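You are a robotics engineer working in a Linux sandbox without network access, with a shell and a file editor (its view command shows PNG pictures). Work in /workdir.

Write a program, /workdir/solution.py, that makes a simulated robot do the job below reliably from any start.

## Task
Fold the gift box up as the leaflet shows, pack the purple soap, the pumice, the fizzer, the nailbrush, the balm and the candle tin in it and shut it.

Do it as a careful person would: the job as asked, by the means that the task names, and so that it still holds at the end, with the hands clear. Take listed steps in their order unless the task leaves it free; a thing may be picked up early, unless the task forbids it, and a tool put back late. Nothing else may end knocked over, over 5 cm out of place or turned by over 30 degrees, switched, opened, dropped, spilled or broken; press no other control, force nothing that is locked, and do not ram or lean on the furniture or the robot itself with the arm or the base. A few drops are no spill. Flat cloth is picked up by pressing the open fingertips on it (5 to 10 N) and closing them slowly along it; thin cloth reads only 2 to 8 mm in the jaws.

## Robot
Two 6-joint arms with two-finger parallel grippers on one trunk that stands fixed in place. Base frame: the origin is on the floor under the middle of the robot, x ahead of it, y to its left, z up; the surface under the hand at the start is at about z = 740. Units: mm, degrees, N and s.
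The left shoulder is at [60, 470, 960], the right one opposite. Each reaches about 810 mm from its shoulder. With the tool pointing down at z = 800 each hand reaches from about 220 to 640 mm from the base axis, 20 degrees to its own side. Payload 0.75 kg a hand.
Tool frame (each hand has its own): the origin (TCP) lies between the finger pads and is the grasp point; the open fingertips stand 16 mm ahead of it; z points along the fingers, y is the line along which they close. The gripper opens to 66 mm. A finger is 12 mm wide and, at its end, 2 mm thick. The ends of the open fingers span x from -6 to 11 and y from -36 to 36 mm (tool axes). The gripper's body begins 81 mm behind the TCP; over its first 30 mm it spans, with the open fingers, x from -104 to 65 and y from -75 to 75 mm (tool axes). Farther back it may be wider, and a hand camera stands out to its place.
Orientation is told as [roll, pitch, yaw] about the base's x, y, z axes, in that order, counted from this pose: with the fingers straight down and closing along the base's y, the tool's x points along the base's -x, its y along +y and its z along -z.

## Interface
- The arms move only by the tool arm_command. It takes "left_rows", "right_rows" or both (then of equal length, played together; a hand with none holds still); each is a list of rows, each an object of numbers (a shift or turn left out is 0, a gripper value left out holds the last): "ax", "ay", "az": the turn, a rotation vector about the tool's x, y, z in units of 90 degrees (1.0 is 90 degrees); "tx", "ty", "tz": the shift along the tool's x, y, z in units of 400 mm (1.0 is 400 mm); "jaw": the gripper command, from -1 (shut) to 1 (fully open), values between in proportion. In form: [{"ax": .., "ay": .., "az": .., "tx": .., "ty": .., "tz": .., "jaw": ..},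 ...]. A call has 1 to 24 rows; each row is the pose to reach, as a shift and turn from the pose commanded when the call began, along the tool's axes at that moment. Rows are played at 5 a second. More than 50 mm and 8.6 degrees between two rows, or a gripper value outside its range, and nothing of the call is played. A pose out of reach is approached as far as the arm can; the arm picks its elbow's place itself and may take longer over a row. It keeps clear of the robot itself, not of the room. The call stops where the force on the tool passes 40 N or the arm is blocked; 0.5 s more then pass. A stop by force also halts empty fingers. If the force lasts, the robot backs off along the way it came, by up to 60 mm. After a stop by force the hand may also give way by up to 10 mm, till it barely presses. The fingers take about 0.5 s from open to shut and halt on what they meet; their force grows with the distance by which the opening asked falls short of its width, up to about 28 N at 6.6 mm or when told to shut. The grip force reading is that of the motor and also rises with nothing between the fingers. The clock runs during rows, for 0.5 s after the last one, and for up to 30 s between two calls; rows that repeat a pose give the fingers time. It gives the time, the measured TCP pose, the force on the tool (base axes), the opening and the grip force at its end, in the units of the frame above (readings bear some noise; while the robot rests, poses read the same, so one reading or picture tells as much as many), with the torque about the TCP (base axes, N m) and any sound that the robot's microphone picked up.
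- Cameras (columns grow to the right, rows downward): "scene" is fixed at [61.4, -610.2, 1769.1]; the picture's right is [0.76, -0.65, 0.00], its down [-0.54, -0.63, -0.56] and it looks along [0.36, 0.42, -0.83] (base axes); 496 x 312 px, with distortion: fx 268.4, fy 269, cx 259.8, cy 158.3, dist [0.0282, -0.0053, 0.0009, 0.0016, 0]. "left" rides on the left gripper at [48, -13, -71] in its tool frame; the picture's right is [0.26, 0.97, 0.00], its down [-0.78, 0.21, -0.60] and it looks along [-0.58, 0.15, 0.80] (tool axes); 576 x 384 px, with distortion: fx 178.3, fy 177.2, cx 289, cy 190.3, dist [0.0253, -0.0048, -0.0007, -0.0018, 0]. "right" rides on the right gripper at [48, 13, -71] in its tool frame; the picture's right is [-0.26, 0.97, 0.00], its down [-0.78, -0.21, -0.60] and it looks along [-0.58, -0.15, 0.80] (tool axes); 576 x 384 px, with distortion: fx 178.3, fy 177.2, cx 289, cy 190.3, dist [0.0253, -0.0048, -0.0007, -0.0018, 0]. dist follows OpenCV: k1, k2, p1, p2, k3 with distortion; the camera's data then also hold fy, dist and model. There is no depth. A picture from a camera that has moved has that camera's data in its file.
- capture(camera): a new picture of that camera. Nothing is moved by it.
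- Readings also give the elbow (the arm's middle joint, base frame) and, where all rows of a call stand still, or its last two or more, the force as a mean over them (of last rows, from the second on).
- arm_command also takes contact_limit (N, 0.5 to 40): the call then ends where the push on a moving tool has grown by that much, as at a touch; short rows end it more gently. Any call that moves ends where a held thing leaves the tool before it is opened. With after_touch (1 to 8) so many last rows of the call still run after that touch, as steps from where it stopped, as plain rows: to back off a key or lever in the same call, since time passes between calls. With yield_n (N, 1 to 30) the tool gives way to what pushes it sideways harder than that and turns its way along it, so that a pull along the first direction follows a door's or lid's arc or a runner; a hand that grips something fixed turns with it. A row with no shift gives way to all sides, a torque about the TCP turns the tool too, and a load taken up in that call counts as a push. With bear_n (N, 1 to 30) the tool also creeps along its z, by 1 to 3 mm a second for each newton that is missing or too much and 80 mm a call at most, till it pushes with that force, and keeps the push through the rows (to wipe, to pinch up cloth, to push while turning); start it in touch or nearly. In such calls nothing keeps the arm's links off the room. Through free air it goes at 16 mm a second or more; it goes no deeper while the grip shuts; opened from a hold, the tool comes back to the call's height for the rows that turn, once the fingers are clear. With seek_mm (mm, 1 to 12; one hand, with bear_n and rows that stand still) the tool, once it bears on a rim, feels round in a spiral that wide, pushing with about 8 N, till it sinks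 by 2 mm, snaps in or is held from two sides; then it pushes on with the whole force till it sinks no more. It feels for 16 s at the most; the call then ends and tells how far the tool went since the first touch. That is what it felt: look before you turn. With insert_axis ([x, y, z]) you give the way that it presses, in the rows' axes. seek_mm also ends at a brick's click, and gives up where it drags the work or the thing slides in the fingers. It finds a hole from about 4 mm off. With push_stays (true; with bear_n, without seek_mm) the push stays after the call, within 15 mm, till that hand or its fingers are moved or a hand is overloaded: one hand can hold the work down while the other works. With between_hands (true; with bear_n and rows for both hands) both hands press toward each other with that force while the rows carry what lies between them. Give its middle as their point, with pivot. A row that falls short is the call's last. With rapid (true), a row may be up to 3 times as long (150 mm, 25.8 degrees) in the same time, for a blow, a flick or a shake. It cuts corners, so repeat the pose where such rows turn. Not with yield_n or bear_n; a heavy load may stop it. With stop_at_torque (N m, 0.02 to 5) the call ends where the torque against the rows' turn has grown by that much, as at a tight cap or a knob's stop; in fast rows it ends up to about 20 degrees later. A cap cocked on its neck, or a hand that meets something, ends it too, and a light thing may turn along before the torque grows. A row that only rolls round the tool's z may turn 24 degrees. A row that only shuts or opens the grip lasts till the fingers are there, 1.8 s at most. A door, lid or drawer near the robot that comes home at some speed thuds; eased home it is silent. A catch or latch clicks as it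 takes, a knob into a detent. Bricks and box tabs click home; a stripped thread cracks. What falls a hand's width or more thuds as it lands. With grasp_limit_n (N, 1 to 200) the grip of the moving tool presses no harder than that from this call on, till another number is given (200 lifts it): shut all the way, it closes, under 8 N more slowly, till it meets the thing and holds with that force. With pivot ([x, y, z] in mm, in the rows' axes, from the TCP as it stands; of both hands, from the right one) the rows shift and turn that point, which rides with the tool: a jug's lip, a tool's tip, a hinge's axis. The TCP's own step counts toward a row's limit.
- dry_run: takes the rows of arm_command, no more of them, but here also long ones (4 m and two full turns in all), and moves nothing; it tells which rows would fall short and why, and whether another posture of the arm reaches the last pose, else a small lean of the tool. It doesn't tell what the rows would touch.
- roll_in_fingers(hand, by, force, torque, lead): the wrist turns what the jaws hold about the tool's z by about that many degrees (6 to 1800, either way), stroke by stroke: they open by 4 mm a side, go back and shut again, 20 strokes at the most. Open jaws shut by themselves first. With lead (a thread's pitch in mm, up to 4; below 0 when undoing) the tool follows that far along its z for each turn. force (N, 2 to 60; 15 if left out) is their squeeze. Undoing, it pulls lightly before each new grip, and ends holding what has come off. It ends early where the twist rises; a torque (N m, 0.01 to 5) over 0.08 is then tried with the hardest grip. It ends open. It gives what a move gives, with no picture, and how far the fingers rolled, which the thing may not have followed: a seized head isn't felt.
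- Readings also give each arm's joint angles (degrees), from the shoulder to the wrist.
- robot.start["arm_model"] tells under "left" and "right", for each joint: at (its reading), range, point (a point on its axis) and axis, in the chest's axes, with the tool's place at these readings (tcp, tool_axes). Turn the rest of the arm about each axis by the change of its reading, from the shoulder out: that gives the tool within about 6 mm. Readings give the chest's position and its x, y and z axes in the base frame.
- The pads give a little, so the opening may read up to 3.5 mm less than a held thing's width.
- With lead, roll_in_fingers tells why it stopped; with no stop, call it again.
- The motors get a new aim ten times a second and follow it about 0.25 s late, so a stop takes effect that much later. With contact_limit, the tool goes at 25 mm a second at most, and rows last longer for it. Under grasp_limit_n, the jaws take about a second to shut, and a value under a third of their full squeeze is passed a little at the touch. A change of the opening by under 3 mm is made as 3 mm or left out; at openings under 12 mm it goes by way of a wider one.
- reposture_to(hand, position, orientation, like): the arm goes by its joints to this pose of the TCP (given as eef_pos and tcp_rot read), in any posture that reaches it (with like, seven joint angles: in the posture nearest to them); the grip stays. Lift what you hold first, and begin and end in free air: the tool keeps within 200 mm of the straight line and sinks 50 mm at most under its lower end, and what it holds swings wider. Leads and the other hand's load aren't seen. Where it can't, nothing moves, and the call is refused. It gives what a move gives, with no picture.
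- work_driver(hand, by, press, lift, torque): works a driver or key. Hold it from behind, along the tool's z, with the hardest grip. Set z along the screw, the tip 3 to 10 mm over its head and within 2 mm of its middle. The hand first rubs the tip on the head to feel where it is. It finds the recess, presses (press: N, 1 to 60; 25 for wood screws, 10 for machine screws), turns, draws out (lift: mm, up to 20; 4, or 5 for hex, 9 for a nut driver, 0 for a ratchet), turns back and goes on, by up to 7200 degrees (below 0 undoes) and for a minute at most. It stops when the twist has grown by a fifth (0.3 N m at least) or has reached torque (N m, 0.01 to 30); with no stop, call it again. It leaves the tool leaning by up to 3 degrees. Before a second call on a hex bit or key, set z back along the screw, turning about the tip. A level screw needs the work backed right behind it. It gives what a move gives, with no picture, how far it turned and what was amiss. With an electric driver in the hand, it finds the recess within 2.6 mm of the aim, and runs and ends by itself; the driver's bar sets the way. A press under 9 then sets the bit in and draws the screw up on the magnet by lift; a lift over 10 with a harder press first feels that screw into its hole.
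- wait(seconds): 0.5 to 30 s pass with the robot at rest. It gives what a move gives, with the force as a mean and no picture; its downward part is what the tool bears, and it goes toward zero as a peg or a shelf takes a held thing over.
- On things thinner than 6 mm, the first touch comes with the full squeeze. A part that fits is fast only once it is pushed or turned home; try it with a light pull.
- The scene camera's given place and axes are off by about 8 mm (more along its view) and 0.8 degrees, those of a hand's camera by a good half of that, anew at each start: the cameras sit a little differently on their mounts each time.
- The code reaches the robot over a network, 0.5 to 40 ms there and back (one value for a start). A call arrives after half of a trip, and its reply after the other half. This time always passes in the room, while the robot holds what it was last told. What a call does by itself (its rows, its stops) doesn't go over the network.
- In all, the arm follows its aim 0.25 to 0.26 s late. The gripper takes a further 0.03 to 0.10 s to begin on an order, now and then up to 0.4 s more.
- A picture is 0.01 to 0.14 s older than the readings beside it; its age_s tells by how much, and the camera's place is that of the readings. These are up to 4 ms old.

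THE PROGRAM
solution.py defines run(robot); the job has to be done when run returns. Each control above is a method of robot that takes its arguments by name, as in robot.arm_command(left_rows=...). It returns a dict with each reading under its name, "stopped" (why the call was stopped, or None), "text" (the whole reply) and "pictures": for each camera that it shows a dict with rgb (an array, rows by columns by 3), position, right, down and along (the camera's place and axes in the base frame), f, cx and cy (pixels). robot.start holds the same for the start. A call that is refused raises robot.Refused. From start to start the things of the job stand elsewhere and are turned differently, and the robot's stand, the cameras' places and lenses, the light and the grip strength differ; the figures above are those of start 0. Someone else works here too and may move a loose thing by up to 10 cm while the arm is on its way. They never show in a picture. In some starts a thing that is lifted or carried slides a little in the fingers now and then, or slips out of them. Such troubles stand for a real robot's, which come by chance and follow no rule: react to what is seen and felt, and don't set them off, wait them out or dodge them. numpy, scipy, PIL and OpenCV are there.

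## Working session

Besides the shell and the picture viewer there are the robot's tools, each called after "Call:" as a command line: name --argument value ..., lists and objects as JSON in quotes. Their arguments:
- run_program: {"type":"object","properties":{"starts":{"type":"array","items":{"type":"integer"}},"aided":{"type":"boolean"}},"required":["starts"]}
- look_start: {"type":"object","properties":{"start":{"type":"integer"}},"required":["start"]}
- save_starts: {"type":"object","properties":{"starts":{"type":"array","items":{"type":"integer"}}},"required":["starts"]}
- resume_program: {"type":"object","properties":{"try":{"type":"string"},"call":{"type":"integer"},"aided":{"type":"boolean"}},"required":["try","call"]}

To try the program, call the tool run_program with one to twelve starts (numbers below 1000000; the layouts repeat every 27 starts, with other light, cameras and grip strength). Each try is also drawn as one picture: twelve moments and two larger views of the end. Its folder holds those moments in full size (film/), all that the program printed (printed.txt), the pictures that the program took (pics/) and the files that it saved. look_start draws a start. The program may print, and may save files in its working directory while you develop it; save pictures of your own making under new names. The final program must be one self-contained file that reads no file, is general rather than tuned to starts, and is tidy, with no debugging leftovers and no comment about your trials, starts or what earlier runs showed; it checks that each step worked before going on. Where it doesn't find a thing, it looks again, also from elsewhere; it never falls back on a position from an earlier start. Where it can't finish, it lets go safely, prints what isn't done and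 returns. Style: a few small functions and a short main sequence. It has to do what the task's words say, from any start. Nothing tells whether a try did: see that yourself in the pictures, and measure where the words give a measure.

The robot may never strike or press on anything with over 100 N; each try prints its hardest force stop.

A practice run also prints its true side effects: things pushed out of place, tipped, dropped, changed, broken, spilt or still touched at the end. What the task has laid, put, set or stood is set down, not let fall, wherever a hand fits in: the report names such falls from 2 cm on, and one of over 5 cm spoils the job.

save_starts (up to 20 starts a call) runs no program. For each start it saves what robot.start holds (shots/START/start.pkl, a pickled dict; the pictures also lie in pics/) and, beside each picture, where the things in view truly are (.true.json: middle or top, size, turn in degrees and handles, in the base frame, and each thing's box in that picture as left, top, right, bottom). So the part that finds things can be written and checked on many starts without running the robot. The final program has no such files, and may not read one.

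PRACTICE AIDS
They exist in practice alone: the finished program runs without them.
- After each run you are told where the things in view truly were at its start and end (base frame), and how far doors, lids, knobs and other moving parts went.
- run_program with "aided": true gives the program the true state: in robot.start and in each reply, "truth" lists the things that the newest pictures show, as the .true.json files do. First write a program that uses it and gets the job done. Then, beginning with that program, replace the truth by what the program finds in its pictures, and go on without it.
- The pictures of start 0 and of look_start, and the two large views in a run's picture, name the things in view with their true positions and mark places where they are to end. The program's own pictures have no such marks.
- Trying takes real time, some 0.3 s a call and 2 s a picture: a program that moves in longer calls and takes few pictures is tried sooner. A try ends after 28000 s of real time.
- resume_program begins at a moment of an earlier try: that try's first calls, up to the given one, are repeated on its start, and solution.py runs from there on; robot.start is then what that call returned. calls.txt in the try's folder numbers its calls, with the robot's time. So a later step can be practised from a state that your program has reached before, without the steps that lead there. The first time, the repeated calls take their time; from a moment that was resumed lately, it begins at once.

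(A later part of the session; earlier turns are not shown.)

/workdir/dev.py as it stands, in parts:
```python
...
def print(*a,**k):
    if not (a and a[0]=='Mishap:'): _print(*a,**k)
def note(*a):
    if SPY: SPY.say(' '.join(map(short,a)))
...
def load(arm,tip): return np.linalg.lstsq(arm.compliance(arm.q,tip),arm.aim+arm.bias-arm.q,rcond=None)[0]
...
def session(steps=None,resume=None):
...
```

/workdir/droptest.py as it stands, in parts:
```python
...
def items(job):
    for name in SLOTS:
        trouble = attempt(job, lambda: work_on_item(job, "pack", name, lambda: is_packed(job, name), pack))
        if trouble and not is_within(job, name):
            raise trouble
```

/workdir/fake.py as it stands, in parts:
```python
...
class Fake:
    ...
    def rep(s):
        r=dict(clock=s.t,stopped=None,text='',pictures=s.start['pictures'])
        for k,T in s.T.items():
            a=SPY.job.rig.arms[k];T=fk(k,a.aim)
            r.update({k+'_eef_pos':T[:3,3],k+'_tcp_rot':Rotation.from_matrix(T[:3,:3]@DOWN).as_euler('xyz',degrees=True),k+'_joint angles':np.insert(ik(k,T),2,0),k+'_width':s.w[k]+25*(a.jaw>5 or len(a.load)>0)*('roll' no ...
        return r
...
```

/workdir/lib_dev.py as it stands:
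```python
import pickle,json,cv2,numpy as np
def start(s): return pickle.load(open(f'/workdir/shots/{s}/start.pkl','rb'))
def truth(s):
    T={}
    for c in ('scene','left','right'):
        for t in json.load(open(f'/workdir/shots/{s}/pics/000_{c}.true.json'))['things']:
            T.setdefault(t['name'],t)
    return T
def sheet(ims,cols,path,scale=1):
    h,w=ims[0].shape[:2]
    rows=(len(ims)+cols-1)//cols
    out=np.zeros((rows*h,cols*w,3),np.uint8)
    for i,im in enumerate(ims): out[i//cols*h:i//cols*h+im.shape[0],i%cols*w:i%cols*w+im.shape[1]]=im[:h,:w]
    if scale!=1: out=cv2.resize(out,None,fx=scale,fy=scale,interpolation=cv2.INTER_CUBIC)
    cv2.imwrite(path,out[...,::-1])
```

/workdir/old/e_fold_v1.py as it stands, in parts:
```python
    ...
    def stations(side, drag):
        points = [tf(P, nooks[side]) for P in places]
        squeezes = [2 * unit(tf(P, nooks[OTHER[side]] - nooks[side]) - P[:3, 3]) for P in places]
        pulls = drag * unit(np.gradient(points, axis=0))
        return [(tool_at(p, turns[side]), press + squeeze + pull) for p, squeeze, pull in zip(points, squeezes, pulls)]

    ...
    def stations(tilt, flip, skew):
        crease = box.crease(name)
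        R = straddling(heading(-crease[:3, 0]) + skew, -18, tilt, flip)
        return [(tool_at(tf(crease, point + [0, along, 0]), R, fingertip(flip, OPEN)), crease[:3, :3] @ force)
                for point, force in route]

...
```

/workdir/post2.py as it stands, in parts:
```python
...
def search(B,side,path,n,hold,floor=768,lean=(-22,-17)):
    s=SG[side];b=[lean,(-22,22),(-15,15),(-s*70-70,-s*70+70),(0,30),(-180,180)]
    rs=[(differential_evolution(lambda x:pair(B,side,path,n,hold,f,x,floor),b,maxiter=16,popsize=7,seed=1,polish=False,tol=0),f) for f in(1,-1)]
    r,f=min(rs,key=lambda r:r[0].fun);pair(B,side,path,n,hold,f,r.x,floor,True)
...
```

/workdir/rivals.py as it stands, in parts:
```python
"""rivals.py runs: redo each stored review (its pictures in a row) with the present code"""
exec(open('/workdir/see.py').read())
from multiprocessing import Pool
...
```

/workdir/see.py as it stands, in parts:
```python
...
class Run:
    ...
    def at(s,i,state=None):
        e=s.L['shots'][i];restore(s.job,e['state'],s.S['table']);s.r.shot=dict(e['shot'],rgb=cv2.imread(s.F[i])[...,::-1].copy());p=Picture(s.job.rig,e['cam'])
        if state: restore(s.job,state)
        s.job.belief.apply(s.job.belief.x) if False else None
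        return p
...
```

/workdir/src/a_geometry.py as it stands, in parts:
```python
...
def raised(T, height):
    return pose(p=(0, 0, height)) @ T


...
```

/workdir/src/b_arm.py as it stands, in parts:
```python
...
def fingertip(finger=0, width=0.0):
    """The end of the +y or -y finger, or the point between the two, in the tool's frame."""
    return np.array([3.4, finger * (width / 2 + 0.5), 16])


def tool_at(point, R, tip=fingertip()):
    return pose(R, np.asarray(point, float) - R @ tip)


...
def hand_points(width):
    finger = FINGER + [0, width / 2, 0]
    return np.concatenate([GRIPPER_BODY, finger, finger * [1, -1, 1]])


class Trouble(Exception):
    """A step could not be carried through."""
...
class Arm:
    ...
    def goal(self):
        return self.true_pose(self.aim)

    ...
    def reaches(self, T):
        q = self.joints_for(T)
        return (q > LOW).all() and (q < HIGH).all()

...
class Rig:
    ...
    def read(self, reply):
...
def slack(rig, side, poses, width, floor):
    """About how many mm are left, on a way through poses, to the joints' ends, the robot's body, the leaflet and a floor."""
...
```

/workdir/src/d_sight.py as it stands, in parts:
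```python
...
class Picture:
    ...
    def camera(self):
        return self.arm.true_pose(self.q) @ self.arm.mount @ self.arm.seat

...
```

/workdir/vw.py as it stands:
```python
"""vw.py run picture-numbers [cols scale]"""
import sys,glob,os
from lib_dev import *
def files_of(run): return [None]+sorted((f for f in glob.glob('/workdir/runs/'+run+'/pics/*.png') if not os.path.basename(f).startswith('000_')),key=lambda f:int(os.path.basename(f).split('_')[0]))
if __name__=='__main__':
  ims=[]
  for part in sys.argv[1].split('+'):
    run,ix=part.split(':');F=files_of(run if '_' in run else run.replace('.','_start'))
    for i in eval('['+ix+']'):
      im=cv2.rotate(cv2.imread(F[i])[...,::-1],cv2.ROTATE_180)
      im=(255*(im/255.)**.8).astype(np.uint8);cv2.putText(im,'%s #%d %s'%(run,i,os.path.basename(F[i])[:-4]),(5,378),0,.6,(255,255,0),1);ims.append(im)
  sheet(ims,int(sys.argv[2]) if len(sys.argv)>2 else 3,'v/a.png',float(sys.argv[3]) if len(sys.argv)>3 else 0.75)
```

```bash
cd /workdir; cat > solution.py <<'E'
exec(open('/workdir/dev.py').read())
_follow=Rig.follow;DROPS={'nailbrush':1}
def follow(rig,side,stations,*a,**k):
    f=sys._getframe(1)
    if f.f_code.co_name=='pack' and len(rig.arms[side].load) and f.f_locals['name'] in DROPS:
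        DROPS.clear()
        _follow(rig,side,stations[:4],*a,**k)
        T=rig.arms[side].goal()
        for lean in (50,-50,40,-40,0):
            U=tool_at((283,-175,TABLE+42),rz(-50 if lean else 0)@T[:3,:3]@rx(lean))
            if rig.arms[side].reaches(U) and slack(rig,side,[U],40,10)>0: break
        note('lean',lean)
        _follow(rig,side,[raised(U,25),U],*a,**k)
        rig.arms[side].load=rig.arms[side].load[:0]
        _follow(rig,side,[rig.arms[side].goal()]*3,jaw=[60]);raise Trouble('test drop')
    return _follow(rig,side,stations,*a,**k)
Rig.follow=follow
_find=find_item;WEAK=[1]
def find_item(*a):
    s,p=_find(*a);return s*WEAK[0],p
_about=Job.look_about;_over=Job.look_over;ONCE=[1]
def about(job,views):
    if sys._getframe(1).f_code.co_name=='seek' and ONCE: WEAK[0]=.6;ONCE.clear()
    return _about(job,views)
def over(job,points):
    WEAK[0]=1
    note('look over',[tuple(p[:2]) for p in points],'ceiling',job.rig.ceiling)
    P=[]
    for p in _over(job,points):
        P.append(p);note('over',p.shot['index'],p.arm.side,tuple(p.camera()[:3,3]),[_find(p,x,job.rig.table) for x in (ITEMS['nailbrush'],TUMBLED['nailbrush'][0])])
    return P
Job.look_about=about;Job.look_over=over
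run=session([pack_things,shut_box],resume=('092_start422',737))
E
```

```text
(no output)
```

Call:
resume_program --try "092_start422" --call 737 --aided true

```text
start 422: the program ran to its end; ended at 1820 s after 294 calls; force stops 0; side effects: none; picture: runs/095_start422/film.png
truly, at the start (base frame, mm): gift box middle [491.0, 58.0, 741.0], turned 156.0 degrees; purple soap middle [338.0, 230.0, 750.0], turned -40.0 degrees; gift box inside top [490.0, 56.0, 743.0], turned 156.0 degrees; pumice middle [411.0, 473.0, 750.0], turned 34.0 degrees; fizzer middle [450.0, -383.0, 749.0], turned -104.0 degrees; nailbrush middle [687.0, -382.0, 751.0], turned -55.0 degrees; balm middle [408.0, 327.0, 749.0], turned 108.0 degrees; candle tin middle [556.0, -338.0, 749.0], turned 151.0 degrees; gift box right side middle [388.0, 104.0, 741.0], turned to 0.0 degrees (shut 90.0, open 0.0); gift box right back ear middle [340.0, -2.0, 741.0], turned to 0.0 degrees (shut 90.0, open 0.0); gift box right front ear middle [437.0, 211.0, 741.0], turned to -0.0 degrees (shut 90.0, open 0.0); gift box back wall middle [442.0, -49.0, 741.0], turned to -0.0 degrees (shut 90.0, open 0.0); gift box front wall middle [539.0, 165.0, 741.0], turned to -0.0 degrees (shut 90.0, open 0.0); gift box right lid wing middle [302.0, -112.0, 741.0], turned to 0.0 degrees (shut 90.0, open 0.0); gift box wall top middle [551.0, 191.0, 741.0], turned to -0.0 degrees (shut 90.0, open 0.0); gift box inner wall middle [563.0, 217.0, 741.0], turned to 0.0 degrees (shut 90.0, open 0.0)
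truly, at the end (base frame, mm): gift box wall top middle [375.0, 76.0, 793.0], turned to 77.0 degrees (shut 90.0, open 0.0); gift box back wall middle [412.0, -101.0, 767.0], turned to 87.6 degrees (shut 90.0, open 0.0); gift box front wall middle [374.0, 79.0, 767.0], turned to 89.6 degrees (shut 90.0, open 0.0); gift box inner wall middle [375.0, 72.0, 769.0], turned to 102.0 degrees (shut 90.0, open 0.0); gift box lid middle [394.0, -18.0, 790.0], turned to 94.0 degrees (shut 90.0, open 0.0); gift box right lid wing middle [313.0, -32.0, 770.0], turned to 88.0 degrees (shut 90.0, open 0.0); gift box right side middle [308.0, -29.0, 767.0], turned to 89.6 degrees (shut 90.0, open 0.0); gift box left side middle [478.0, 7.0, 767.0], turned to 89.6 degrees (shut 90.0, open 0.0); leaflet middle [777.0, 104.0, 873.0], turned -99.0 degrees
truly, parts that move: gift box right side turns from 90 (shut) to 0 (open) degrees: 0 at the start, 0 to 89.6 on the way, 89.6 at the end; gift box right back ear turns from 90 (shut) to 0 (open) degrees: 0 at the start, 0 to 89.4 on the way, 89.4 at the end; gift box right front ear turns from 90 (shut) to 0 (open) degrees: -0 at the start, -0 to 89.6 on the way, 89.6 at the end; gift box back wall turns from 90 (shut) to 0 (open) degrees: -0 at the start, -0 to 87.6 on the way, 87.6 at the end; gift box front wall turns from 90 (shut) to 0 (open) degrees: -0 at the start, -0 to 90.6 on the way, 89.6 at the end; gift box right lid wing turns from 90 (shut) to 0 (open) degrees: 0 at the start, 0 to 91.5 on the way, 88 at the end; gift box wall top turns from 90 (shut) to 0 (open) degrees: -0 at the start, -0 to 86.4 on the way, 77 at the end; gift box inner wall turns from 90 (shut) to 0 (open) degrees: 0 at the start, 0 to 105.3 on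 the way, 102 at the end
DONE t=1820 cpu=23
```

```bash
cd /workdir; grep -v " fit \| peek " runs/095_start422/log.txt | cut -c1-150 | head -60
```

```text
 737 1280 == pack nailbrush | box (395,-4,-169) front=88 rim=92 inner=92 back=33 flap=78 s+=90 w+=92 be+=90 fe+=90 s-=89 w-=88 be-=91 fe-=82
 737 1280 score ((21,right))
 741 1288 spot nailbrush ok 0.77 (622,-489,114) #1 true (618,-492,-66) z751 tilt0
 747 1296 take nailbrush right (90,0,0) level -0.2 w 29.2
 750 1304 lean 50
 752 1310 TROUBLE test drop
 782 1344 spot nailbrush ok 0.50 (270,-167,15) #14 true (271,-174,-164) z751 tilt0
 782 1344 look over ((270,-167),(535,-4),(395,136),(255,-4),(395,-144)) ceiling 205
 787 1356 over 15 left (287,-86,1048) ((0.85,(272,-173,18)),(0.76,(272,-171,18)))
 791 1364 over 16 left (329,-9,1011) ((0.82,(271,-173,15)),(0.72,(274,-170,21)))
 795 1371 over 17 right (307,-170,1029) ((0.82,(271,-169,15)),(0.72,(272,-170,15)))
 799 1379 over 18 right (239,-140,1029) ((0.82,(273,-171,15)),(0.60,(272,-169,18)))
 803 1387 over 19 left (516,76,1049) ((0.60,(270,-173,21)),(0.41,(273,-169,21)))
 807 1395 over 20 left (515,163,1010) ((0.11,(249,155,90)),(0.11,(232,155,90)))
 812 1406 over 21 right (448,-45,1036) ((0.28,(256,49,87)),(0.12,(197,108,24)))
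 816 1414 over 22 right (388,-2,1014) ((0.08,(525,-176,147)),(0.10,(256,-668,-6)))
 821 1425 over 23 left (407,90,1036) ((0.21,(236,119,48)),(0.15,(232,152,120)))
 825 1433 over 24 left (407,184,1035) ((0.30,(274,-170,15)),(0.25,(267,-169,180)))
 830 1445 over 25 right (321,72,1034) ((0.19,(186,210,87)),(0.13,(257,-665,0)))
 835 1457 over 26 right (311,-5,1005) ((0.22,(226,137,153)),(0.10,(248,74,-0)))
 840 1468 over 27 left (248,-52,1035) ((0.22,(188,89,84)),(0.38,(247,-4,108)))
 844 1476 over 28 left (284,35,1036) ((0.22,(273,-167,9)),(0.27,(270,-167,15)))
 848 1484 over 29 right (293,2,1028) ((0.70,(272,-171,15)),(0.62,(274,-167,18)))
 852 1492 over 30 right (217,15,1029) ((0.61,(268,-173,21)),(0.46,(235,15,90)))
 857 1504 over 31 left (331,-78,1044) ((0.84,(273,-173,15)),(0.68,(271,-172,18)))
 861 1512 over 32 left (361,9,1017) ((0.73,(272,-173,18)),(0.51,(275,-170,18)))
 866 1522 over 33 right (430,-154,1028) ((0.75,(270,-170,15)),(0.69,(272,-169,15)))
 870 1531 over 34 right (368,-112,1029) ((0.66,(272,-173,18)),(0.50,(279,-170,21)))
 870 1531 spot nailbrush ok 0.85 (272,-173,18) #34 true (271,-174,-164) z751 tilt0
 870 1531 == pack nailbrush | box (395,-4,-169) front=88 rim=92 inner=92 back=33 flap=78 s+=90 w+=92 be+=90 fe+=90 s-=89 w-=88 be-=91 fe-=82
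 870 1531 score ((75,right))
 873 1541 spot nailbrush ok 0.73 (275,-171,15) #35 true (271,-174,-164) z751 tilt0
 879 1548 take nailbrush right (-90,0,0) level -0.1 w 29.2
 887 1562 set right -4 short 5.2 w 29.2
 895 1573 == pack nailbrush | box (396,-5,-169) front=88 rim=92 inner=92 back=3 flap=78 s+=90 w+=91 be+=90 fe+=90 s-=89 w-=88 be-=91 fe-=82
 895 1573 score ((20,right))
 897 1578 spot nailbrush ok 0.80 (617,-488,144) #38 true (614,-491,142) z751 tilt0
 903 1586 take nailbrush right (-90,0,0) level -0.5 w 29.2
 912 1601 set right -4 short 8.2 w 29.2
 916 1605 spot nailbrush ok 0.77 (401,-45,99) #40 true (400,-47,102) z754 tilt0
 917 1609 == pack candle tin | box (395,-6,-168) front=88 rim=92 inner=92 back=3 flap=79 s+=90 w+=85 be+=89 fe+=90 s-=88 w-=88 be-=91 fe-=82
 917 1609 score ((16,right))
 921 1617 spot candle tin ok 0.80 (474,-513,0) #41 true (472,-516,131) z749 tilt0
 927 1624 take candle tin right (30,0,0) level -0.5 w 48.3
 937 1642 set right -4 short 8.4 w 48.1
 941 1646 spot candle tin ok 0.81 (445,-36,0) #43 true (447,-39,-139) z752 tilt0
 943 1655 == pack fizzer | box (396,-6,-168) front=87 rim=92 inner=92 back=3 flap=79 s+=90 w+=85 be+=90 fe+=90 s-=88 w-=88 be-=90 fe-=80
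 943 1655 score ((21,right))
 947 1662 spot fizzer ok 0.84 (334,-491,0) #44 true (333,-494,-121) z749 tilt0
 953 1670 take fizzer right (210,0,0) level -0.8 w 42.8
 962 1686 set right -4 short 7.7 w 42.8
 966 1691 spot fizzer ok 0.86 (364,-59,0) #46 true (361,-61,-31) z752 tilt0
 968 1699 == shut the lid | box (397,-6,-168) front=87 rim=92 inner=92 back=3 flap=79 s+=90 w+=85 be+=90 fe+=90 s-=88 w-=88 be-=90 fe-=80
 968 1699 right gap inf room 30 20
 982 1726 score ((12,right))
 999 1765 == shut the lid | box (395,-6,-168) front=87 rim=92 inner=92 back=35 flap=79 s+=89 w+=85 be+=90 fe+=90 s-=88 w-=88 be-=90 fe-=80
 999 1765 right gap 16 room 30 30
1016 1797 lid short by 3.7
1021 1803 lid short by -7.9
```

```bash
cd /workdir; python3 - <<'E'
import pickle,glob
for d in ['runs/095_start422']+sorted(glob.glob('runs/092_start*')):
    L=pickle.load(open(d+'/log.pkl','rb'));S=pickle.load(open(d+'/states.pkl','rb'))
    last=None;o=[]
    for i,e in L['shots'].items():
        if 'rim' in e['fresh'] and e['ang'].get('front',0)>85 and e['ang']['rim']>60:
            r=e['ang']['rim']
            if last is None or abs(r-last)>1.5:
                m=max([k for k in S['marks'] if k<e['call']],default=None)
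                o.append('%s@%d(%s) %.0f/%.0f'%('#%d'%i,e['call'],S['marks'][m][0][:14] if m else '',r,e['ang'].get('inner',0)));last=r
    print(d[5:],' | '.join(o))
E
cat src/f_fold.py | sed -n '/^def roll_front/,$p'
```

```text
095_start422 #1@741(pack nailbrush) 86/93 | #49@982(shut the lid) 74/105 | #55@1009(shut the lid) 77/102
092_start406 #88@437(roll the front) 62/118 | #89@442(roll the front) 90/91 | #104@554(fold up the wi) 88/91
092_start408 #93@452(roll the front) 60/119 | #94@457(roll the front) 90/90 | #119@611(fold up the wi) 79/100
092_start410 #94@453(roll the front) 61/119 | #95@458(roll the front) 87/94
092_start412 #82@387(roll the front) 60/119 | #84@391(roll the front) 73/107 | #85@396(roll the front) 89/92
092_start414 #89@423(roll the front) 60/119 | #90@428(roll the front) 93/88 | #143@732(pack balm) 91/88
092_start416 #87@390(roll the front) 60/119 | #88@395(roll the front) 91/89
092_start418 #87@431(roll the front) 60/119 | #88@436(roll the front) 89/92 | #114@615(fold up the wi) 87/92
092_start420 #89@413(roll the front) 60/119 | #91@417(roll the front) 73/107 | #92@422(roll the front) 90/91 | #93@426(roll the front) 88/91
092_start422 #97@439(roll the front) 60/119 | #98@444(roll the front) 88/92 | #128@616(fold up the wi) 87/92
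092_start424 #112@498(roll the front) 60/119 | #113@503(roll the front) 90/90 | #128@618(fold up the wi) 88/91
092_start425 #86@394(roll the front) 61/119 | #87@399(roll the front) 86/94
092_start426 #94@450(roll the front) 60/119 | #95@455(roll the front) 89/92 | #110@567(fold up the wi) 87/92
def roll_front(job):
    """Raise the front wall, unless it stands already, roll the inner wall down over the ears and lock it."""
    rig, box = job.rig, job.box
    flat, start = box.angle["front"] < 18, max(12, box.angle["front"] - 18)

    def poses(way):
        first = ([astride(box, "inner", way), leaning(box, "inner", 34, way), leaning(box, "inner", 27, way, 62)] if flat
                 else [scooping(box, start, way) @ pose(p=(0, 0, -45))])
        return first + [scooping(box, 25, way), tucking(box, 268, way)[0]]

    options = [(poses(way), 0.2 * abs(way[1]), 30, 10, (poses(way)[0], way)) for way in fold_ways(box, "inner", (-28, 28))]
    presses = [(rim_pressing(box, way), way) for way in itertools.product(FLIPS, (30, 38), range(-40, 41, 20), FLIPS)]
    side, (first, way), press = choose_pair(
        rig, lambda hand: [(path[-1:], cost - room, 10, 10, result) for room, cost, path, _, result in ranked(rig, hand, options)],
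        lambda hand: [([behind(box, T, 170, 60), T, rig.arms[hand].pressing(T, down(22))], 0.2 * abs(way[2]), 0, 0, way)
                      for T, way in presses])
    note("roll", side, way, press)
    job.expect(["front", "rim", "inner"], [0, 0, 50], [26, 3, 62], [50, 2, 65], [50, 30, 75], [89, 48, 112])
    take_places(job, lambda hand: [o for o in options if hand == side and o[4][1] == way], [(0, 35), (0, 55)], OPEN, 50, 20)
    if not flat:
        rig.follow(side, [first], 25)
    tuck_front(job, side, way, start, lift_front(job, side, way) if flat else 0)
    lock_front(job, side, press)


def shutting(box, total, way):
    """The shut hand behind the lid, when back wall and lid together are folded so far."""
    swing, roll = way
    back = min(total, 90)
    along, under, lean = (np.interp(total, [17, 50, 90, 180], values) for values in (
        [302, 293, 282, 272], [16, 6, 3, 2], [60, 62, 48, 22]))
    point = tf(box.altered({"back": back, "lid": total - back}).panel("lid"), (0, along, -under))
    return tool_at(point, rz(box.yaw() - 90 + swing) @ ry(-lean) @ DOWN @ rz(roll))


def shutting_ways(box, totals):
    return [([shutting(box, a, way) for a in totals], 0.2 * abs(way[0]), 0, 8, way)
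            for way in itertools.product((-30, 0, 30), range(0, 360, 90))]


def raise_back(job):
    """Lift the lid by one of its wings, then push it upright from behind, which folds the back wall up."""
    rig, box = job.rig, job.box

    def grip(angle, way):
        name, tilt, flip = way
        back = np.sign(box.crease(name)[:3, 1] @ box.place[:3, 1])
        return pinching(box.altered({"back": angle, "lid": 0}), name, 24, -28 * back, tilt * back, flip)

    start = box.angle["back"]
    job.expect(["back"], [17], [40])
    side, way = take_places(job, lambda hand: [
        ([grip(a, way) for a in (start, 30, 60)], 0, 30, 10, (grip(start, way), way))
        for way in itertools.product(WINGS, (20, 32, 44), FLIPS)], [(0, -10), (-30, -10), (30, -10)], 30, 62, 16)
    arm = rig.arms[side]
    rig.follow(side, [grip(start, way)])
    rig.follow(side, [grip(start, way)], jaw=0)
    must_pinch(job, side, way[0])
    rig.follow(side, [grip(a, way) for a in np.linspace(start, 60, 8)], 15)
    rig.wait(2)
    rig.follow(side, [grip(a, way) for a in np.linspace(60, 32, 4)], 15)
    rig.follow(side, [grip(32, way)] * 2 + [grip(32, way) @ pose(p=(0, 0, -110))], 25, jaw=[30])
    job.belief.loosen(3, {"back": 8, "lid": 1}, [{"back": a} for a in (0, 17, 30)])
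    job.belief.fit(Picture(rig, side))
    start = box.angle["back"]
    if start < 10:
        raise Trouble("the lid did not stay up")
    _, way = choose(rig, lambda hand: shutting_ways(box, (start, 60, 94)) if hand == side else [])
    rig.move(jaw={side: 0}, **{side: arm.swing([arm.solve(behind(box, shutting(box, start, way), 45, 130))])})
    rig.follow(side, [behind(box, shutting(box, start, way))], 30)
    rig.follow(side, [shutting(box, a, way) for a in np.linspace(start, 94, 8)], 15)
    rig.wait(3)
    rig.follow(side, [shutting(box, a, way) for a in np.linspace(94, 38, 5)] + [behind(box, shutting(box, 38, way))], 20)
    let_go(job, OTHER[side])


def fronting(box, way, y, z):
    """The shut hand that points at the box from in front of it."""
    return across(box, "front", (-91.5 - y, 0, z - CARD / 2), way[0], -55, *way[1:3], fingertip())


def shut_lid(job):
    """One hand pushes the lid over from behind; the other steadies the box, then bends the flap in behind the front wall."""
    rig, box = job.rig, job.box
    start = box.angle["back"] + box.angle["lid"]
    side, way, guide = choose_pair(
        rig, lambda hand: shutting_ways(box, (start, 90, 135, 168)),
        lambda hand: [([fronting(box, way, -84, 55), fronting(box, way, -72, 64)], awkward(way), 0, 15, way)
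                      for way in itertools.product([0], TILTS, FLIPS)])
    helper, arm = OTHER[side], rig.arms[side]
    job.expect(["lid", "back"], [10, 50], [45, 55], [72, 85], [90, 90])
    rig.travel(jaw={side: 0, helper: 0}, **{side: behind(box, shutting(box, start, way)), helper: fronting(box, guide, -150, 120)})
    job.check(helper)
    rig.follow(helper, [fronting(box, guide, -84, 80), fronting(box, guide, -84, 63), (fronting(box, guide, -84, 55), down(12))])
    rig.follow(side, [shutting(box, a, way) for a in np.linspace(start, 140, 10)], 18)
    peek(job, helper, "140")
    rig.follow(helper, [fronting(box, guide, -84, 58), fronting(box, guide, -108, 80)])
    rig.follow(side, [shutting(box, a, way) for a in (150, 161)])
    peek(job, helper, "161")
    rig.follow(helper, [fronting(box, guide, -66, 82)], 6)
    peek(job, helper, "flap in")
    rig.move(**{side: arm.line([shutting(box, 173, way)], 4), helper: rig.arms[helper].line([fronting(box, guide, -66, 65)], 2)})
    peek(job, helper, "173")
    note("lid short by %.1f" % arm.lag())
    rig.follow(helper, [fronting(box, guide, -125, 75)])
    if arm.lag() < 8:
        rig.follow(side, [shutting(box, 177, way)], 4)
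    if arm.lag() < 8:
        rig.follow(side, [(shutting(box, 180, way), down(10))], 4)
        rig.wait(2)
        peek(job, helper, "pressed")
        note("lid short by %.1f" % arm.lag())
    rig.follow(side, [shutting(box, a, way) for a in (172, 160, 140)], 12)
    rig.follow(helper, [fronting(box, guide, -170, 120)], 25)
```

```bash
cd /workdir; sed -n '/^def holding/,/^def lever/p;/^def rim_pressing/,/^def roll_front/p' src/f_fold.py | head -150; grep -n "def " src/f_fold.py | tr '\n' ' ' | cut -c1-1500; sed -n '/ 968 1699/,/1021/p' runs/095_start422/log.txt | cut -c1-190
```

```text
def rim_pressing(box, way, shift=0):
    """The shut hand that stands on the rim near one end, leaning off that end, with its tips' edges across the rim."""
    end, tilt, swing, flip = way
    return tool_at(box.point(64 * end, -85 + shift, 56), rz(box.yaw() + swing) @ ry(tilt * end) @ DOWN @ rz(90 * flip))


def lift_front(job, side, way):
    """Bend the inner wall and lift the front wall by it, till that stays up far enough for a finger to get behind."""
    rig, box = job.rig, job.box
    level = stand_up(job, side, "inner", way)
    rig.follow(side, [(raised(leaning(box, "inner", a, way), level), down(4)) for a in np.linspace(0, 34, 4)])
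    rig.wait(3)
    rig.follow(side, [raised(leaning(box, "inner", 34 - a / 9, way, a), level) for a in np.linspace(0, 62, 8)], 6)
    rig.wait(2)
    peek(job, side, "lifted")
    rig.follow(side, [raised(leaning(box, "inner", 5, way, 30), level)])
    rig.follow(side, [raised(leaning(box, "inner", 5, way, 30), level)] * 3, jaw=[OPEN])
    peek(job, side, "let go")
    return level


def tuck_front(job, side, way, start, level):
    """Push the front wall upright with one finger, roll the inner wall down with the other, and squeeze the two."""
    rig, box = job.rig, job.box
    crease = box.crease("front")[:3, :3]
    rig.follow(side, [(raised(scooping(box, a, way), level), crease @ on_arc(0, a, -4.5 * (a > 20))) for a in np.linspace(start, 88, 12)], 8)
    peek(job, side, "scooped")
    if (tf(rig.arms[side].now(), fingertip()) - tf(rig.arms[side].goal(), fingertip())) @ crease[:, 0] > 4.5:
        raise Trouble("the front wall does not come upright")
    rig.follow(side, [(raised(tucking(box, 140, way)[0], level), crease @ [-3, 0, -2])] * 4, jaw=[OPEN, tucking(box, 140, way)[1]])
    for totals in np.split(np.linspace(144, 270, 20), 5):
        poses, widths = zip(*[tucking(box, t, way) for t in totals])
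        force = crease @ [-np.interp(totals[-1], [190, 270], [2, 6]), 0, -3]
        rig.follow(side, [(raised(T, level), force) for T in poses], 5, jaw=[rig.arms[side].jaw, *widths])
        peek(job, side, "tuck %.0f" % totals[-1])
        if rig.arms[side].width > widths[-1] + 9:
            raise Trouble("the inner wall does not roll down")
    rig.follow(side, [(raised(poses[-1], level), force)] * 6, jaw=[0])
    peek(job, side, "squeezed")


def lock_front(job, side, way):
    """While one hand eases its squeeze of the double wall, the other presses the rim flat, so that the tabs click in."""
    rig, box, presser = job.rig, job.box, OTHER[side]
    stay, hold = (rig.arms[side].goal(), down(6)), rig.arms[presser].goal()
    box.angle.update(front=90, rim=60, inner=120)
    rig.follow(side, [stay] * 2)
    rig.follow(presser, [hold, raised(hold, 25), behind(box, hold, 70, 100)], 25)
    rig.move(**{presser: rig.arms[presser].swing([rig.arms[presser].solve(behind(box, rim_pressing(box, way), 170, 60))])})
    for back in (90, 0):
        rig.follow(presser, [behind(box, rim_pressing(box, way), back, 25)], 25)
        job.belief.loosen(6, {})
        job.belief.fit(Picture(rig, presser))
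    for shift in (0, 5, -5):
        T = rim_pressing(box, way, shift)
        rig.follow(presser, [raised(T, 12), raised(T, 5), (T, down(6)), (T, down(22)), (T, down(22))])
        peek(job, presser, "on rim")
        for limit in (14, 8, 4):
            rig.follow(side, [stay] * 4, limit=limit)
        rig.follow(side, [stay] * 4, jaw=[13])
        peek(job, presser, "eased")
        if rig.clicks >= 2:
            job.know({"front": 89, "rim": 88, "inner": 92})
            break
        rig.follow(side, [stay] * 4, jaw=[0], limit=200)
        rig.follow(presser, [raised(T, 12)])
    rig.follow(side, [stay[0]] * 4, jaw=[30 if rig.clicks >= 2 else OPEN])
    rig.follow(presser, [raised(T, 20), behind(box, T, 90, 40)], 20)


def roll_front(job):
9:def on_arc(radius, angle, behind=CARD / 2): 14:def across(box, name, point, along, lean, tilt, flip, tip, skew=0): 20:def pinching(box, name, radius, along, tilt, flip, lead=0): 27:def behind(box, T, back=45, up=0): 32:def awkward(way): 36:def alongs(name): 41:def hover(job, side, T, jaw): 48:def lever(job, *names): 52:    def grip(name, lean, way): 82:def fold_ways(box, name, places): 88:def gripping(box, name, angle, way): 95:def gape(box, name): 99:def astride(box, name, way): 105:def leaning(box, name, lean, way, front=0): 111:def must_pinch(job, side, name): 117:def stand_up(job, side, name, way): 134:def fold(job, name): 150:def ironing(box, name, angle, way): 155:def iron(job, name, end, press): 172:def carry(job, target): 176:    def grips(name, way, share): 192:def slide(job, target): 196:    def stances(turn, tilt, share): 212:def take_places(job, options, spots, jaw, floor, press): 216:    def holds(hand): 231:def let_go(job, holder): 236:def fold_ear(job, name): 241:    def grip(angle, flip, stand=87): 244:    def options(hand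): 264:def scooping(box, angle, way): 270:def tucking(box, total, way): 280:def rim_pressing(box, way, shift=0): 286:def lift_front(job, side, way): 301:def tuck_front(job, side, way, start, level): 321:def lock_front(job, side, way): 350:def roll_front(job): 355:    def poses(way): 375:def shutting(box, total, way): 385:def shutting_ways(box, totals): 390:def raise_back(job): 394:    def grip(angle, way): 426:def fronting(box, way, y, z): 
 968 1699 == shut the lid | box (397,-6,-168) front=87 rim=92 inner=92 back=3 flap=79 s+=90 w+=85 be+=90 fe+=90 s-=88 w-=88 be-=90 fe-=80
 968 1699 right gap inf room 30 20
 971 1706 fit check #47 l ok (49, 1) err(1,2,0) rim=92~6.6/86 back=3~2.2/5? be-=90~1.1/80
 975 1711 fit check #48 r ok (26, 2) err(2,1,0) rim=92~6.7/86 back=4~1.0/5? be-=90~1.2/80
 982 1726 fit raise_back #49 r ok (24, 0) err(4,1,-0) rim=92~6.7/74 inner=92~8.1/105 back=13~1.4/11 R13:-1 13:-2
 982 1726 score ((12,right))
 993 1753 fit review #50 l ok (48, 0) err(2,1,-0) rim=92~7.0/74 inner=92~8.3/105 back=17~9.1/11? lid=-0~1.4/4 R40:0 13:-0
 993 1753 fit review #51 r BAD (17, 20) err(2,1,-0) rim=92~7.0/74 inner=92~8.3/105 back=17~9.1/11? lid=-0~1.4/4 R40:0 13:-0
 998 1765 fit review #52 l ok (42, 13) err(1,2,-0) rim=92~6.9/74 inner=92~8.3/105 back=13~9.1/32 R17:-1 40:-1
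 999 1765 fit review #53 r ok (91, 14) err(2,3,-0) rim=92~7.0/74 inner=92~8.3/105 back=35~1.2/32 R35:-0 35:-1
 999 1765 == shut the lid | box (395,-6,-168) front=87 rim=92 inner=92 back=35 flap=79 s+=89 w+=85 be+=90 fe+=90 s-=88 w-=88 be-=90 fe-=80
 999 1765 right gap 16 room 30 30
1005 1779 fit check #54 l ok (34, 16) err(3,1,0) rim=92~7.0/74 inner=92~8.3/105 back=35~1.2/32? lid=0~2.1/4
1009 1789 peek 140 #55 (393,-9,-168) s+=89 front=90 w+=86 rim=77 inner=102 flap=78 w-=88 lid=46 | left p[ -3. -84.  57.] e[0.4 0.4 1.9] L[ -1.2   2.7 -15.2] w0.0
1012 1792 peek 161 #56 (393,-9,-168) front=90 w+=87 rim=77 inner=102 flap=78 w-=88 lid=68 s-=89 | left p[  -2. -108.   81.] e[0.8 0.3 1.3] L[-2.6  4.3 -2.8] w0.0
1014 1794 peek flap in #57 (393,-9,-168) front=90 w+=87 rim=77 inner=102 flap=115 w-=88 lid=68 s-=89 | left p[ -6. -70.  81.] e[-3.3 -3.2 -1.2] L[-2.   6.1 -1.6] w0.0
1016 1797 peek 173 #58 (393,-10,-168) front=90 w+=87 rim=77 inner=102 flap=125 w-=88 lid=83 s-=89 | left p[ -7. -70.  64.] e[-3.5 -2.3 -0.6] L[-0.5  2.9 -0.6] w0.0
1016 1797 lid short by 3.7
1021 1803 peek pressed #59 (393,-11,-168) front=90 w+=88 rim=77 inner=102 flap=86 w-=88 lid=94 s-=90 | left p[  -3. -127.   76.] e[0.9 0.3 1.2] L[-2.5  3.9 -2.9] w0.0
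```

```bash
cd /workdir; ls runs/088_start401 runs/095_start422 | tr '\n' ' '; sed -n '/^def take_places/,/^def fold_ear/p' src/f_fold.py; awk '$1>=560 && $1<=612' runs/092_start408/log.txt | cut -c1-170 | tail -14
```

```text
runs/088_start401: calls.txt film film.png pics printed.txt solution.py  runs/095_start422: calls.txt film film.png log.pkl log.txt pics printed.txt solution.py states.pkl def take_places(job, options, spots, jaw, floor, press):
    """One hand comes to press the card down at one of the spots, the other over the start of its work."""
    rig, box = job.rig, job.box

    def holds(hand):
        return [([tool_at(box.point(*spot, CARD), R)], cost, 0, floor, (spot, R))
                for spot in spots for R, cost in natural_turns(hand, box.point(*spot, 0))]

    side, (start, way), (spot, R) = choose_pair(rig, options, holds)
    holder, hold = OTHER[side], tool_at(box.point(*spot, CARD / 2), R)
    lift = TABLE + 120 - min(tf(T, fingertip())[2] for T in (start, hold))
    rig.travel(jaw={side: jaw, holder: 0}, **{side: raised(start, lift), holder: raised(hold, lift)})
    job.check(holder)
    rig.move(**{side: rig.arms[side].line([raised(start, 50)], 25), holder: rig.arms[holder].line([raised(hold, 50)], 25)})
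    rig.land(holder, tool_at(box.point(*spot, CARD / 2), R), fingertip(), press)
    job.check(side)
    return side, way


def let_go(job, holder):
    job.rig.follow(holder, [job.rig.arms[holder].goal()])
    job.rig.rise()


def fold_ear(job, name):
 579 1013 stand wing- left (0,0,-1,15) level 1.3 w 1.8
 581 1020 leant wing- w 1.8
 585 1027 fit review #113 l ok (61, 15) err(-5,0,0) w-=77~9.2/78 R48:-21 20:-24
 588 1032 fit review #114 l ok (92, 8) err(-4,0,0) w-=79~1.4/78
 588 1032 == fold up the wing- | box (392,-46,1) front=87 rim=89 inner=92 flap=78 s+=89 w+=89 be+=89 fe+=89 s-=90 w-=79 be-=79 fe-=88
 588 1032 score ((30,left))
 592 1046 ironed wing- left (0,0,1) [-40.3  -1.6  14.9]
 595 1050 fit review #115 l BAD (14, 0) err(-6,1,0) w-=79~9.1/92 R88:0 90:0 112:0
 598 1056 fit review #116 l ok (123, 17) err(-3,-0,0) w-=93~0.8/92 R93:-1 93:-1 79:-49
 598 1056 left gap 23 room 30 23
 600 1060 fit check #117 r ok (48, 0) err(-4,-1,0) back=0~2.0/-0?
 604 1065 fit check #118 l ok (18, 1) err(-3,2,0) back=-0~0.8/-0?
 611 1080 fit raise_back #119 l ok (26, 1) err(-2,3,0) rim=89~6.1/79 inner=92~6.4/100 back=17~1.0/-0? R17:-0 18:-1
 611 1080 score ((27,left))
```

```bash
cd /workdir; python3 vw.py 095.422:47,48,49,53,54,55 3 0.9
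```

```text
(no output)
```

View /workdir/v/a.png

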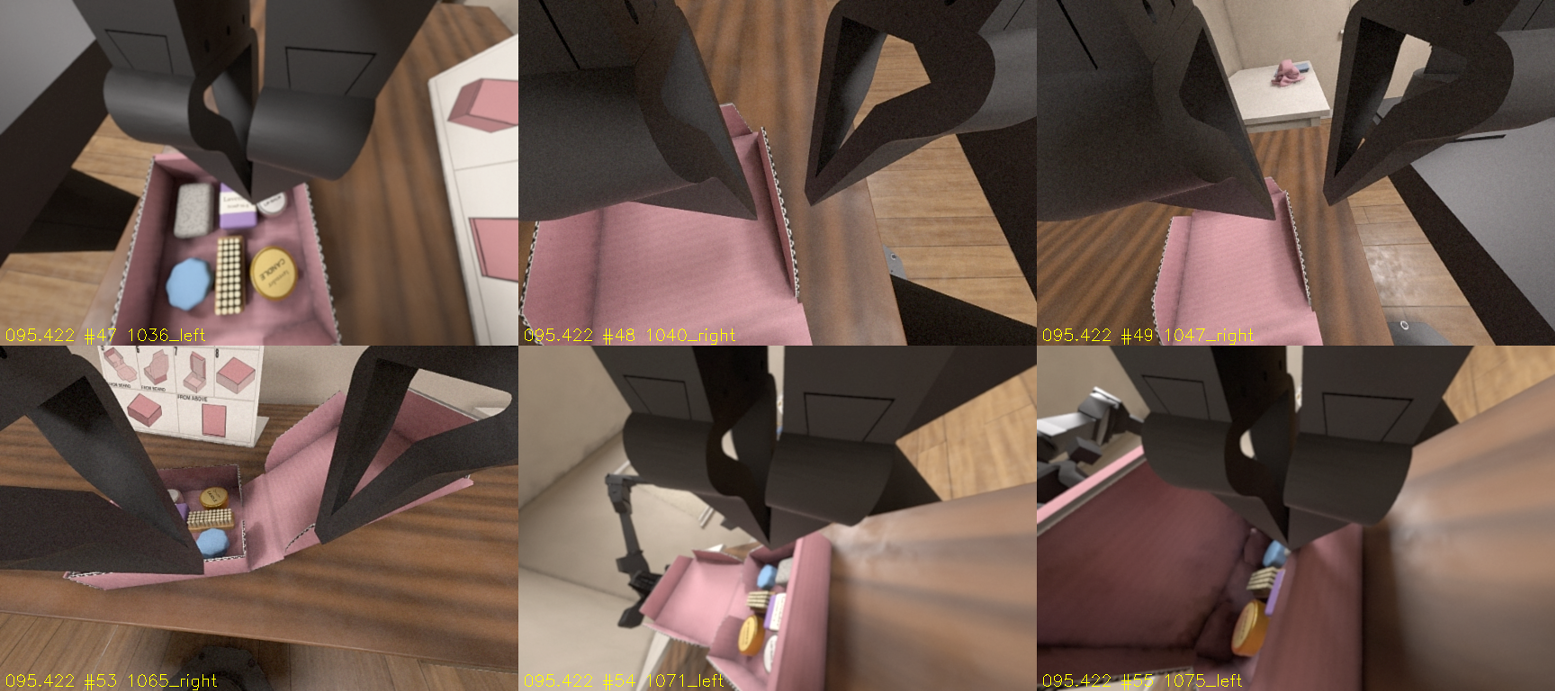

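```bash
cd /workdir; for f in runs/0{73,74,80,82,92}_start*/log.txt; do grep -E "peek (on rim|eased)|heard.*click" $f | sed -E 's/.*peek (on rim|eased).* rim=([0-9]+).*/\1:\2/; s/.*heard.*click.*click.*/CC/; s/.*heard.*click.*/C/; s/.*peek (on rim|eased).*/\1:?/' | tr '\n' ' '; echo; done | sed 's/on rim/on/g' | sort | uniq -c | sort -k1nr | head -50; grep -h "heard" runs/0{80,82,92}_start*/log.txt | sed -E 's/^ *[0-9]+ +[0-9]+ //; s/[0-9.]+/N/g' | sort | uniq -c | sort -nr | head
```

```text
      9 on:60 CC eased:90 
      7 
      5 on:60 CC eased:88 
      4 on:60 CC eased:86 
      4 on:61 CC eased:90 
      3 on:60 CC eased:89 
      2 on:60 CC eased:91 
      2 on:61 CC eased:87 
      2 on:62 CC eased:88 
      2 on:62 CC eased:90 
      2 on:64 CC eased:85 
      1 on:60 CC eased:84 
      1 on:60 CC eased:93 
      1 on:61 CC eased:85 
      1 on:61 CC eased:86 
      1 on:61 CC eased:88 
      1 on:61 CC eased:89 
      1 on:62 CC eased:89 
      1 on:63 CC eased:86 
      1 on:63 CC eased:88 
      1 on:68 CC eased:91 
      1 on:69 CC eased:84 
      1 on:73 CC eased:89 
      1 on:73 CC eased:90 
      1 on:75 CC eased:85 
      1 on:77 CC eased:90 
      1 on:? eased:? on:? eased:? on:? eased:? on:4 eased:5 on:5 eased:5 on:5 eased:5 
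     32 ! heard: click, click
```

```bash
cd /workdir; python3 - <<'E'
import pickle,glob,re
for d in sorted(glob.glob('runs/0[789]*_start*')):
    if int(d[5:8])<73: continue
    try: L=pickle.load(open(d+'/log.pkl','rb'));S=pickle.load(open(d+'/states.pkl','rb'))
    except Exception: continue
    log=open(d+'/log.txt').read()
    m=re.search(r'^ *(\d+) +\d+ ! heard: click, click',log,re.M)
    t0=int(m[1]) if m else (0 if int(d[5:8]) not in (73,74,80,82,92) else 1e9)
    last=None;o=[];lo=99;prev=0
    for i,e in L['shots'].items():
        if e['call']>t0 and 'rim' in e['fresh']:
            r=e['ang']['rim'];lo=min(lo,r)
            if last is not None and abs(r-last)>3:
                k=max([k for k in S['marks'] if k<e['call']],default=None)
                who=re.search(r'(fit \w+|peek \w+).* #%d '%i,log)
                o.append('%d-%d %s (%s) %.1f>%.1f'%(prev,e['call'],who and who[1],S['marks'][k][0][:18] if k else '',last,r))
            last=r;prev=e['call']
    if 50<lo<83: print(d[5:],' | '.join(o),'end %.1f'%last)
E
grep -c "" /dev/null; grep -h -A1 "left gap\|right gap" runs/092_start408/log.txt | tail -2 | cut -c1-100
```

```text
073_start63 523-530 fit raise_back (raise the back wal) 86.6>83.1 end 82.8
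074_start78 581-588 fit raise_back (raise the back wal) 86.4>79.6 end 79.4
092_start408 604-611 fit raise_back (fold up the wing-) 88.5>79.2 end 79.1
095_start422 975-982 fit raise_back (shut the lid) 86.4>73.6 | 1005-1009 peek 140 (shut the lid) 73.6>77.0 end 77.0
0
 818 1418 left gap 16 room 30 30
 824 1431 fit check #156 r ok (41, 20) err(-5,-1,0) rim=91~4.7/79 inner=95~5.2/100 back=27~1.1/26? l
```

```bash
cd /workdir; cat > /tmp/rb.py <<'E'
import sys,glob,re
sys.path.insert(0,'/workdir')
exec(open('/workdir/see.py').read())
for d in sorted(glob.glob('runs/0[789]*_start*')):
    if int(d[5:8]) not in (73,74,80,82,92,95): continue
    try: R=Run(d[5:].replace('_start','.'))
    except Exception: continue
    log=open(d+'/log.txt').read()
    for m in re.finditer(r'fit raise_back #(\d+)',log):
        i=int(m[1]);e=R.L['shots'][i];e0=R.L['shots'][i-1]
        try: p=R.at(i)
        except Exception: continue
        h=R.job.rig.arms[OTHER[e['cam']]];b=e['things']['gift box'];b0=e0['things']['gift box'];F=R.job.box.place
        T=inv(F)@h.now();P=tf(T,hand_points(0));P=P[(P[:,2]<62)&(abs(P[:,0])<80)]
        tr=[t for t in R.L['trace'] if e0['call']<t[0]<e['call']]
        f=np.array([F[:3,:3].T@t[3][e['cam']+'_ft_force'] for t in tr])
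        print('%-9s rim %5.1f>%5.1f%s tip %s dir %s miny %.0f boxmove %s back %.0f%s fz %s'%(d[5:].replace('_start','.'),e0['ang']['rim'],e['ang']['rim'],'' if 'rim' in e['fresh'] else '?',tf(T,fingertip()).round(),T[:3,2].round(1),P[:,1].min(),(F[:3,:3].T@np.subtract(b['centre'],b0['centre'])).round(),e['ang']['back'],'' if 'back' in e['fresh'] else '?',''))
E
python3 /tmp/rb.py | cut -c1-125 | sort -k3,3 | awk '{split($3,a,">"); print}' | python3 -c "
import sys,re
L=sys.stdin.read().split('\n')[:-1]
f=lambda l:(lambda m:float(m[2])-float(m[1]))(re.search(r'rim +([\d.]+)> *([\d.]+)',l))
L.sort(key=f);print(len(L));print('\n'.join(L[:14]+L[14::5]))"
```

```text
65
095.422   rim  86.4> 73.6 tip [-30.  -7.  23.] dir [-0.   0.2 -1. ] miny -34 boxmove [1. 1. 0.] back 11 fz 
092.408   rim  88.5> 79.2 tip [ 27. -15.   2.] dir [-0. -0. -1.] miny -53 boxmove [-1. -2.  0.] back -0? fz 
074.78    rim  86.4> 79.6 tip [-28. -15.   2.] dir [ 0. -0. -1.] miny -45 boxmove [ 1. -2.  0.] back -0? fz 
073.63    rim  86.6> 83.1 tip [-27. -14.   3.] dir [ 0. -0. -1.] miny -44 boxmove [ 1. -2.  0.] back -0? fz 
082.335   rim  88.5> 86.2 tip [ 27. -13.   3.] dir [-0.1  0.2 -1. ] miny -63 boxmove [-1. -3.  0.] back 15 fz 
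080.314   rim  87.0> 85.6 tip [-27. -13.   2.] dir [ 0. -0. -1.] miny -42 boxmove [ 1. -3.  0.] back -0? fz 
074.60    rim  85.5> 84.6 tip [ 27. -17.   2.] dir [-0. -0. -1.] miny -42 boxmove [-1. -1.  0.] back 0? fz 
073.56    rim  85.4> 85.1 tip [ 26. -13.   2.] dir [-0.  0. -1.] miny -40 boxmove [0. 0. 0.] back 16 fz 
073.80    rim  86.4> 86.2 tip [-28. -14.   2.] dir [ 0. -0. -1.] miny -45 boxmove [ 1. -2.  0.] back 15 fz 
092.406   rim  88.0> 87.8 tip [26. -7.  3.] dir [ 0. -0. -1.] miny -45 boxmove [-0. -1.  0.] back 17? fz 
080.293   rim  86.2> 86.1 tip [ 27. -10.   1.] dir [-0. -0. -1.] miny -40 boxmove [0. 0. 0.] back -0? fz 
092.422   rim  86.7> 86.6 tip [-28. -13.   2.] dir [ 0. -0. -1.] miny -43 boxmove [ 1. -1.  0.] back -0? fz 
080.321   rim  86.9> 86.8 tip [-29. -13.   3.] dir [ 0. -0. -1.] miny -44 boxmove [ 1. -1.  0.] back 16 fz 
074.68    rim  87.2> 87.1 tip [ 28. -14.   2.] dir [-0. -0. -1.] miny -45 boxmove [-1. -1.  0.] back 0? fz 
080.311   rim  87.4> 87.3 tip [ 28. -14.   2.] dir [-0.  0. -1.] miny -45 boxmove [-1. -1.  0.] back -0? fz 
092.426   rim  87.1> 87.0 tip [ 26. -11.   2.] dir [-0. -0. -1.] miny -49 boxmove [-1. -1.  0.] back -0? fz 
080.317   rim  89.3> 89.2 tip [ 30. -16.   1.] dir [ 0. -0. -1.] miny -42 boxmove [0. 0. 0.] back -0? fz 
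073.63    rim  83.1> 83.1 tip [-27. -15.   3.] dir [-0. -0. -1.] miny -45 boxmove [ 0. -1.  0.] back -0? fz 
073.56    rim  85.1> 85.1 tip [ 28. -11.   2.] dir [-0. -0. -1.] miny -37 boxmove [-2. -1.  0.] back 19 fz 
082.326   rim  86.1> 86.1 tip [ 29. -15.   2.] dir [ 0. -0. -1.] miny -42 boxmove [ 0. -1.  0.] back -0? fz 
092.422   rim  86.6> 86.6 tip [-30. -12.   3.] dir [ 0. -0. -1.] miny -42 boxmove [ 1. -1.  0.] back -0? fz 
080.311   rim  87.3> 87.3 tip [ 28. -12.   2.] dir [-0. -0. -1.] miny -45 boxmove [-1. -1.  0.] back -0? fz 
082.327   rim  88.0> 88.0 tip [ 30. -13.   3.] dir [-0.1  0.2 -1. ] miny -63 boxmove [-1. -2.  0.] back -0? fz 
074.61    rim  88.9> 88.9 tip [ 25. -15.   2.] dir [-0.  0. -1.] miny -41 boxmove [-1. -1.  0.] back -0? fz 
092.414   rim  91.7> 91.7 tip [-27. -13.   3.] dir [-0. -0. -1.] miny -44 boxmove [ 1. -1.  0.] back -0? fz 
```

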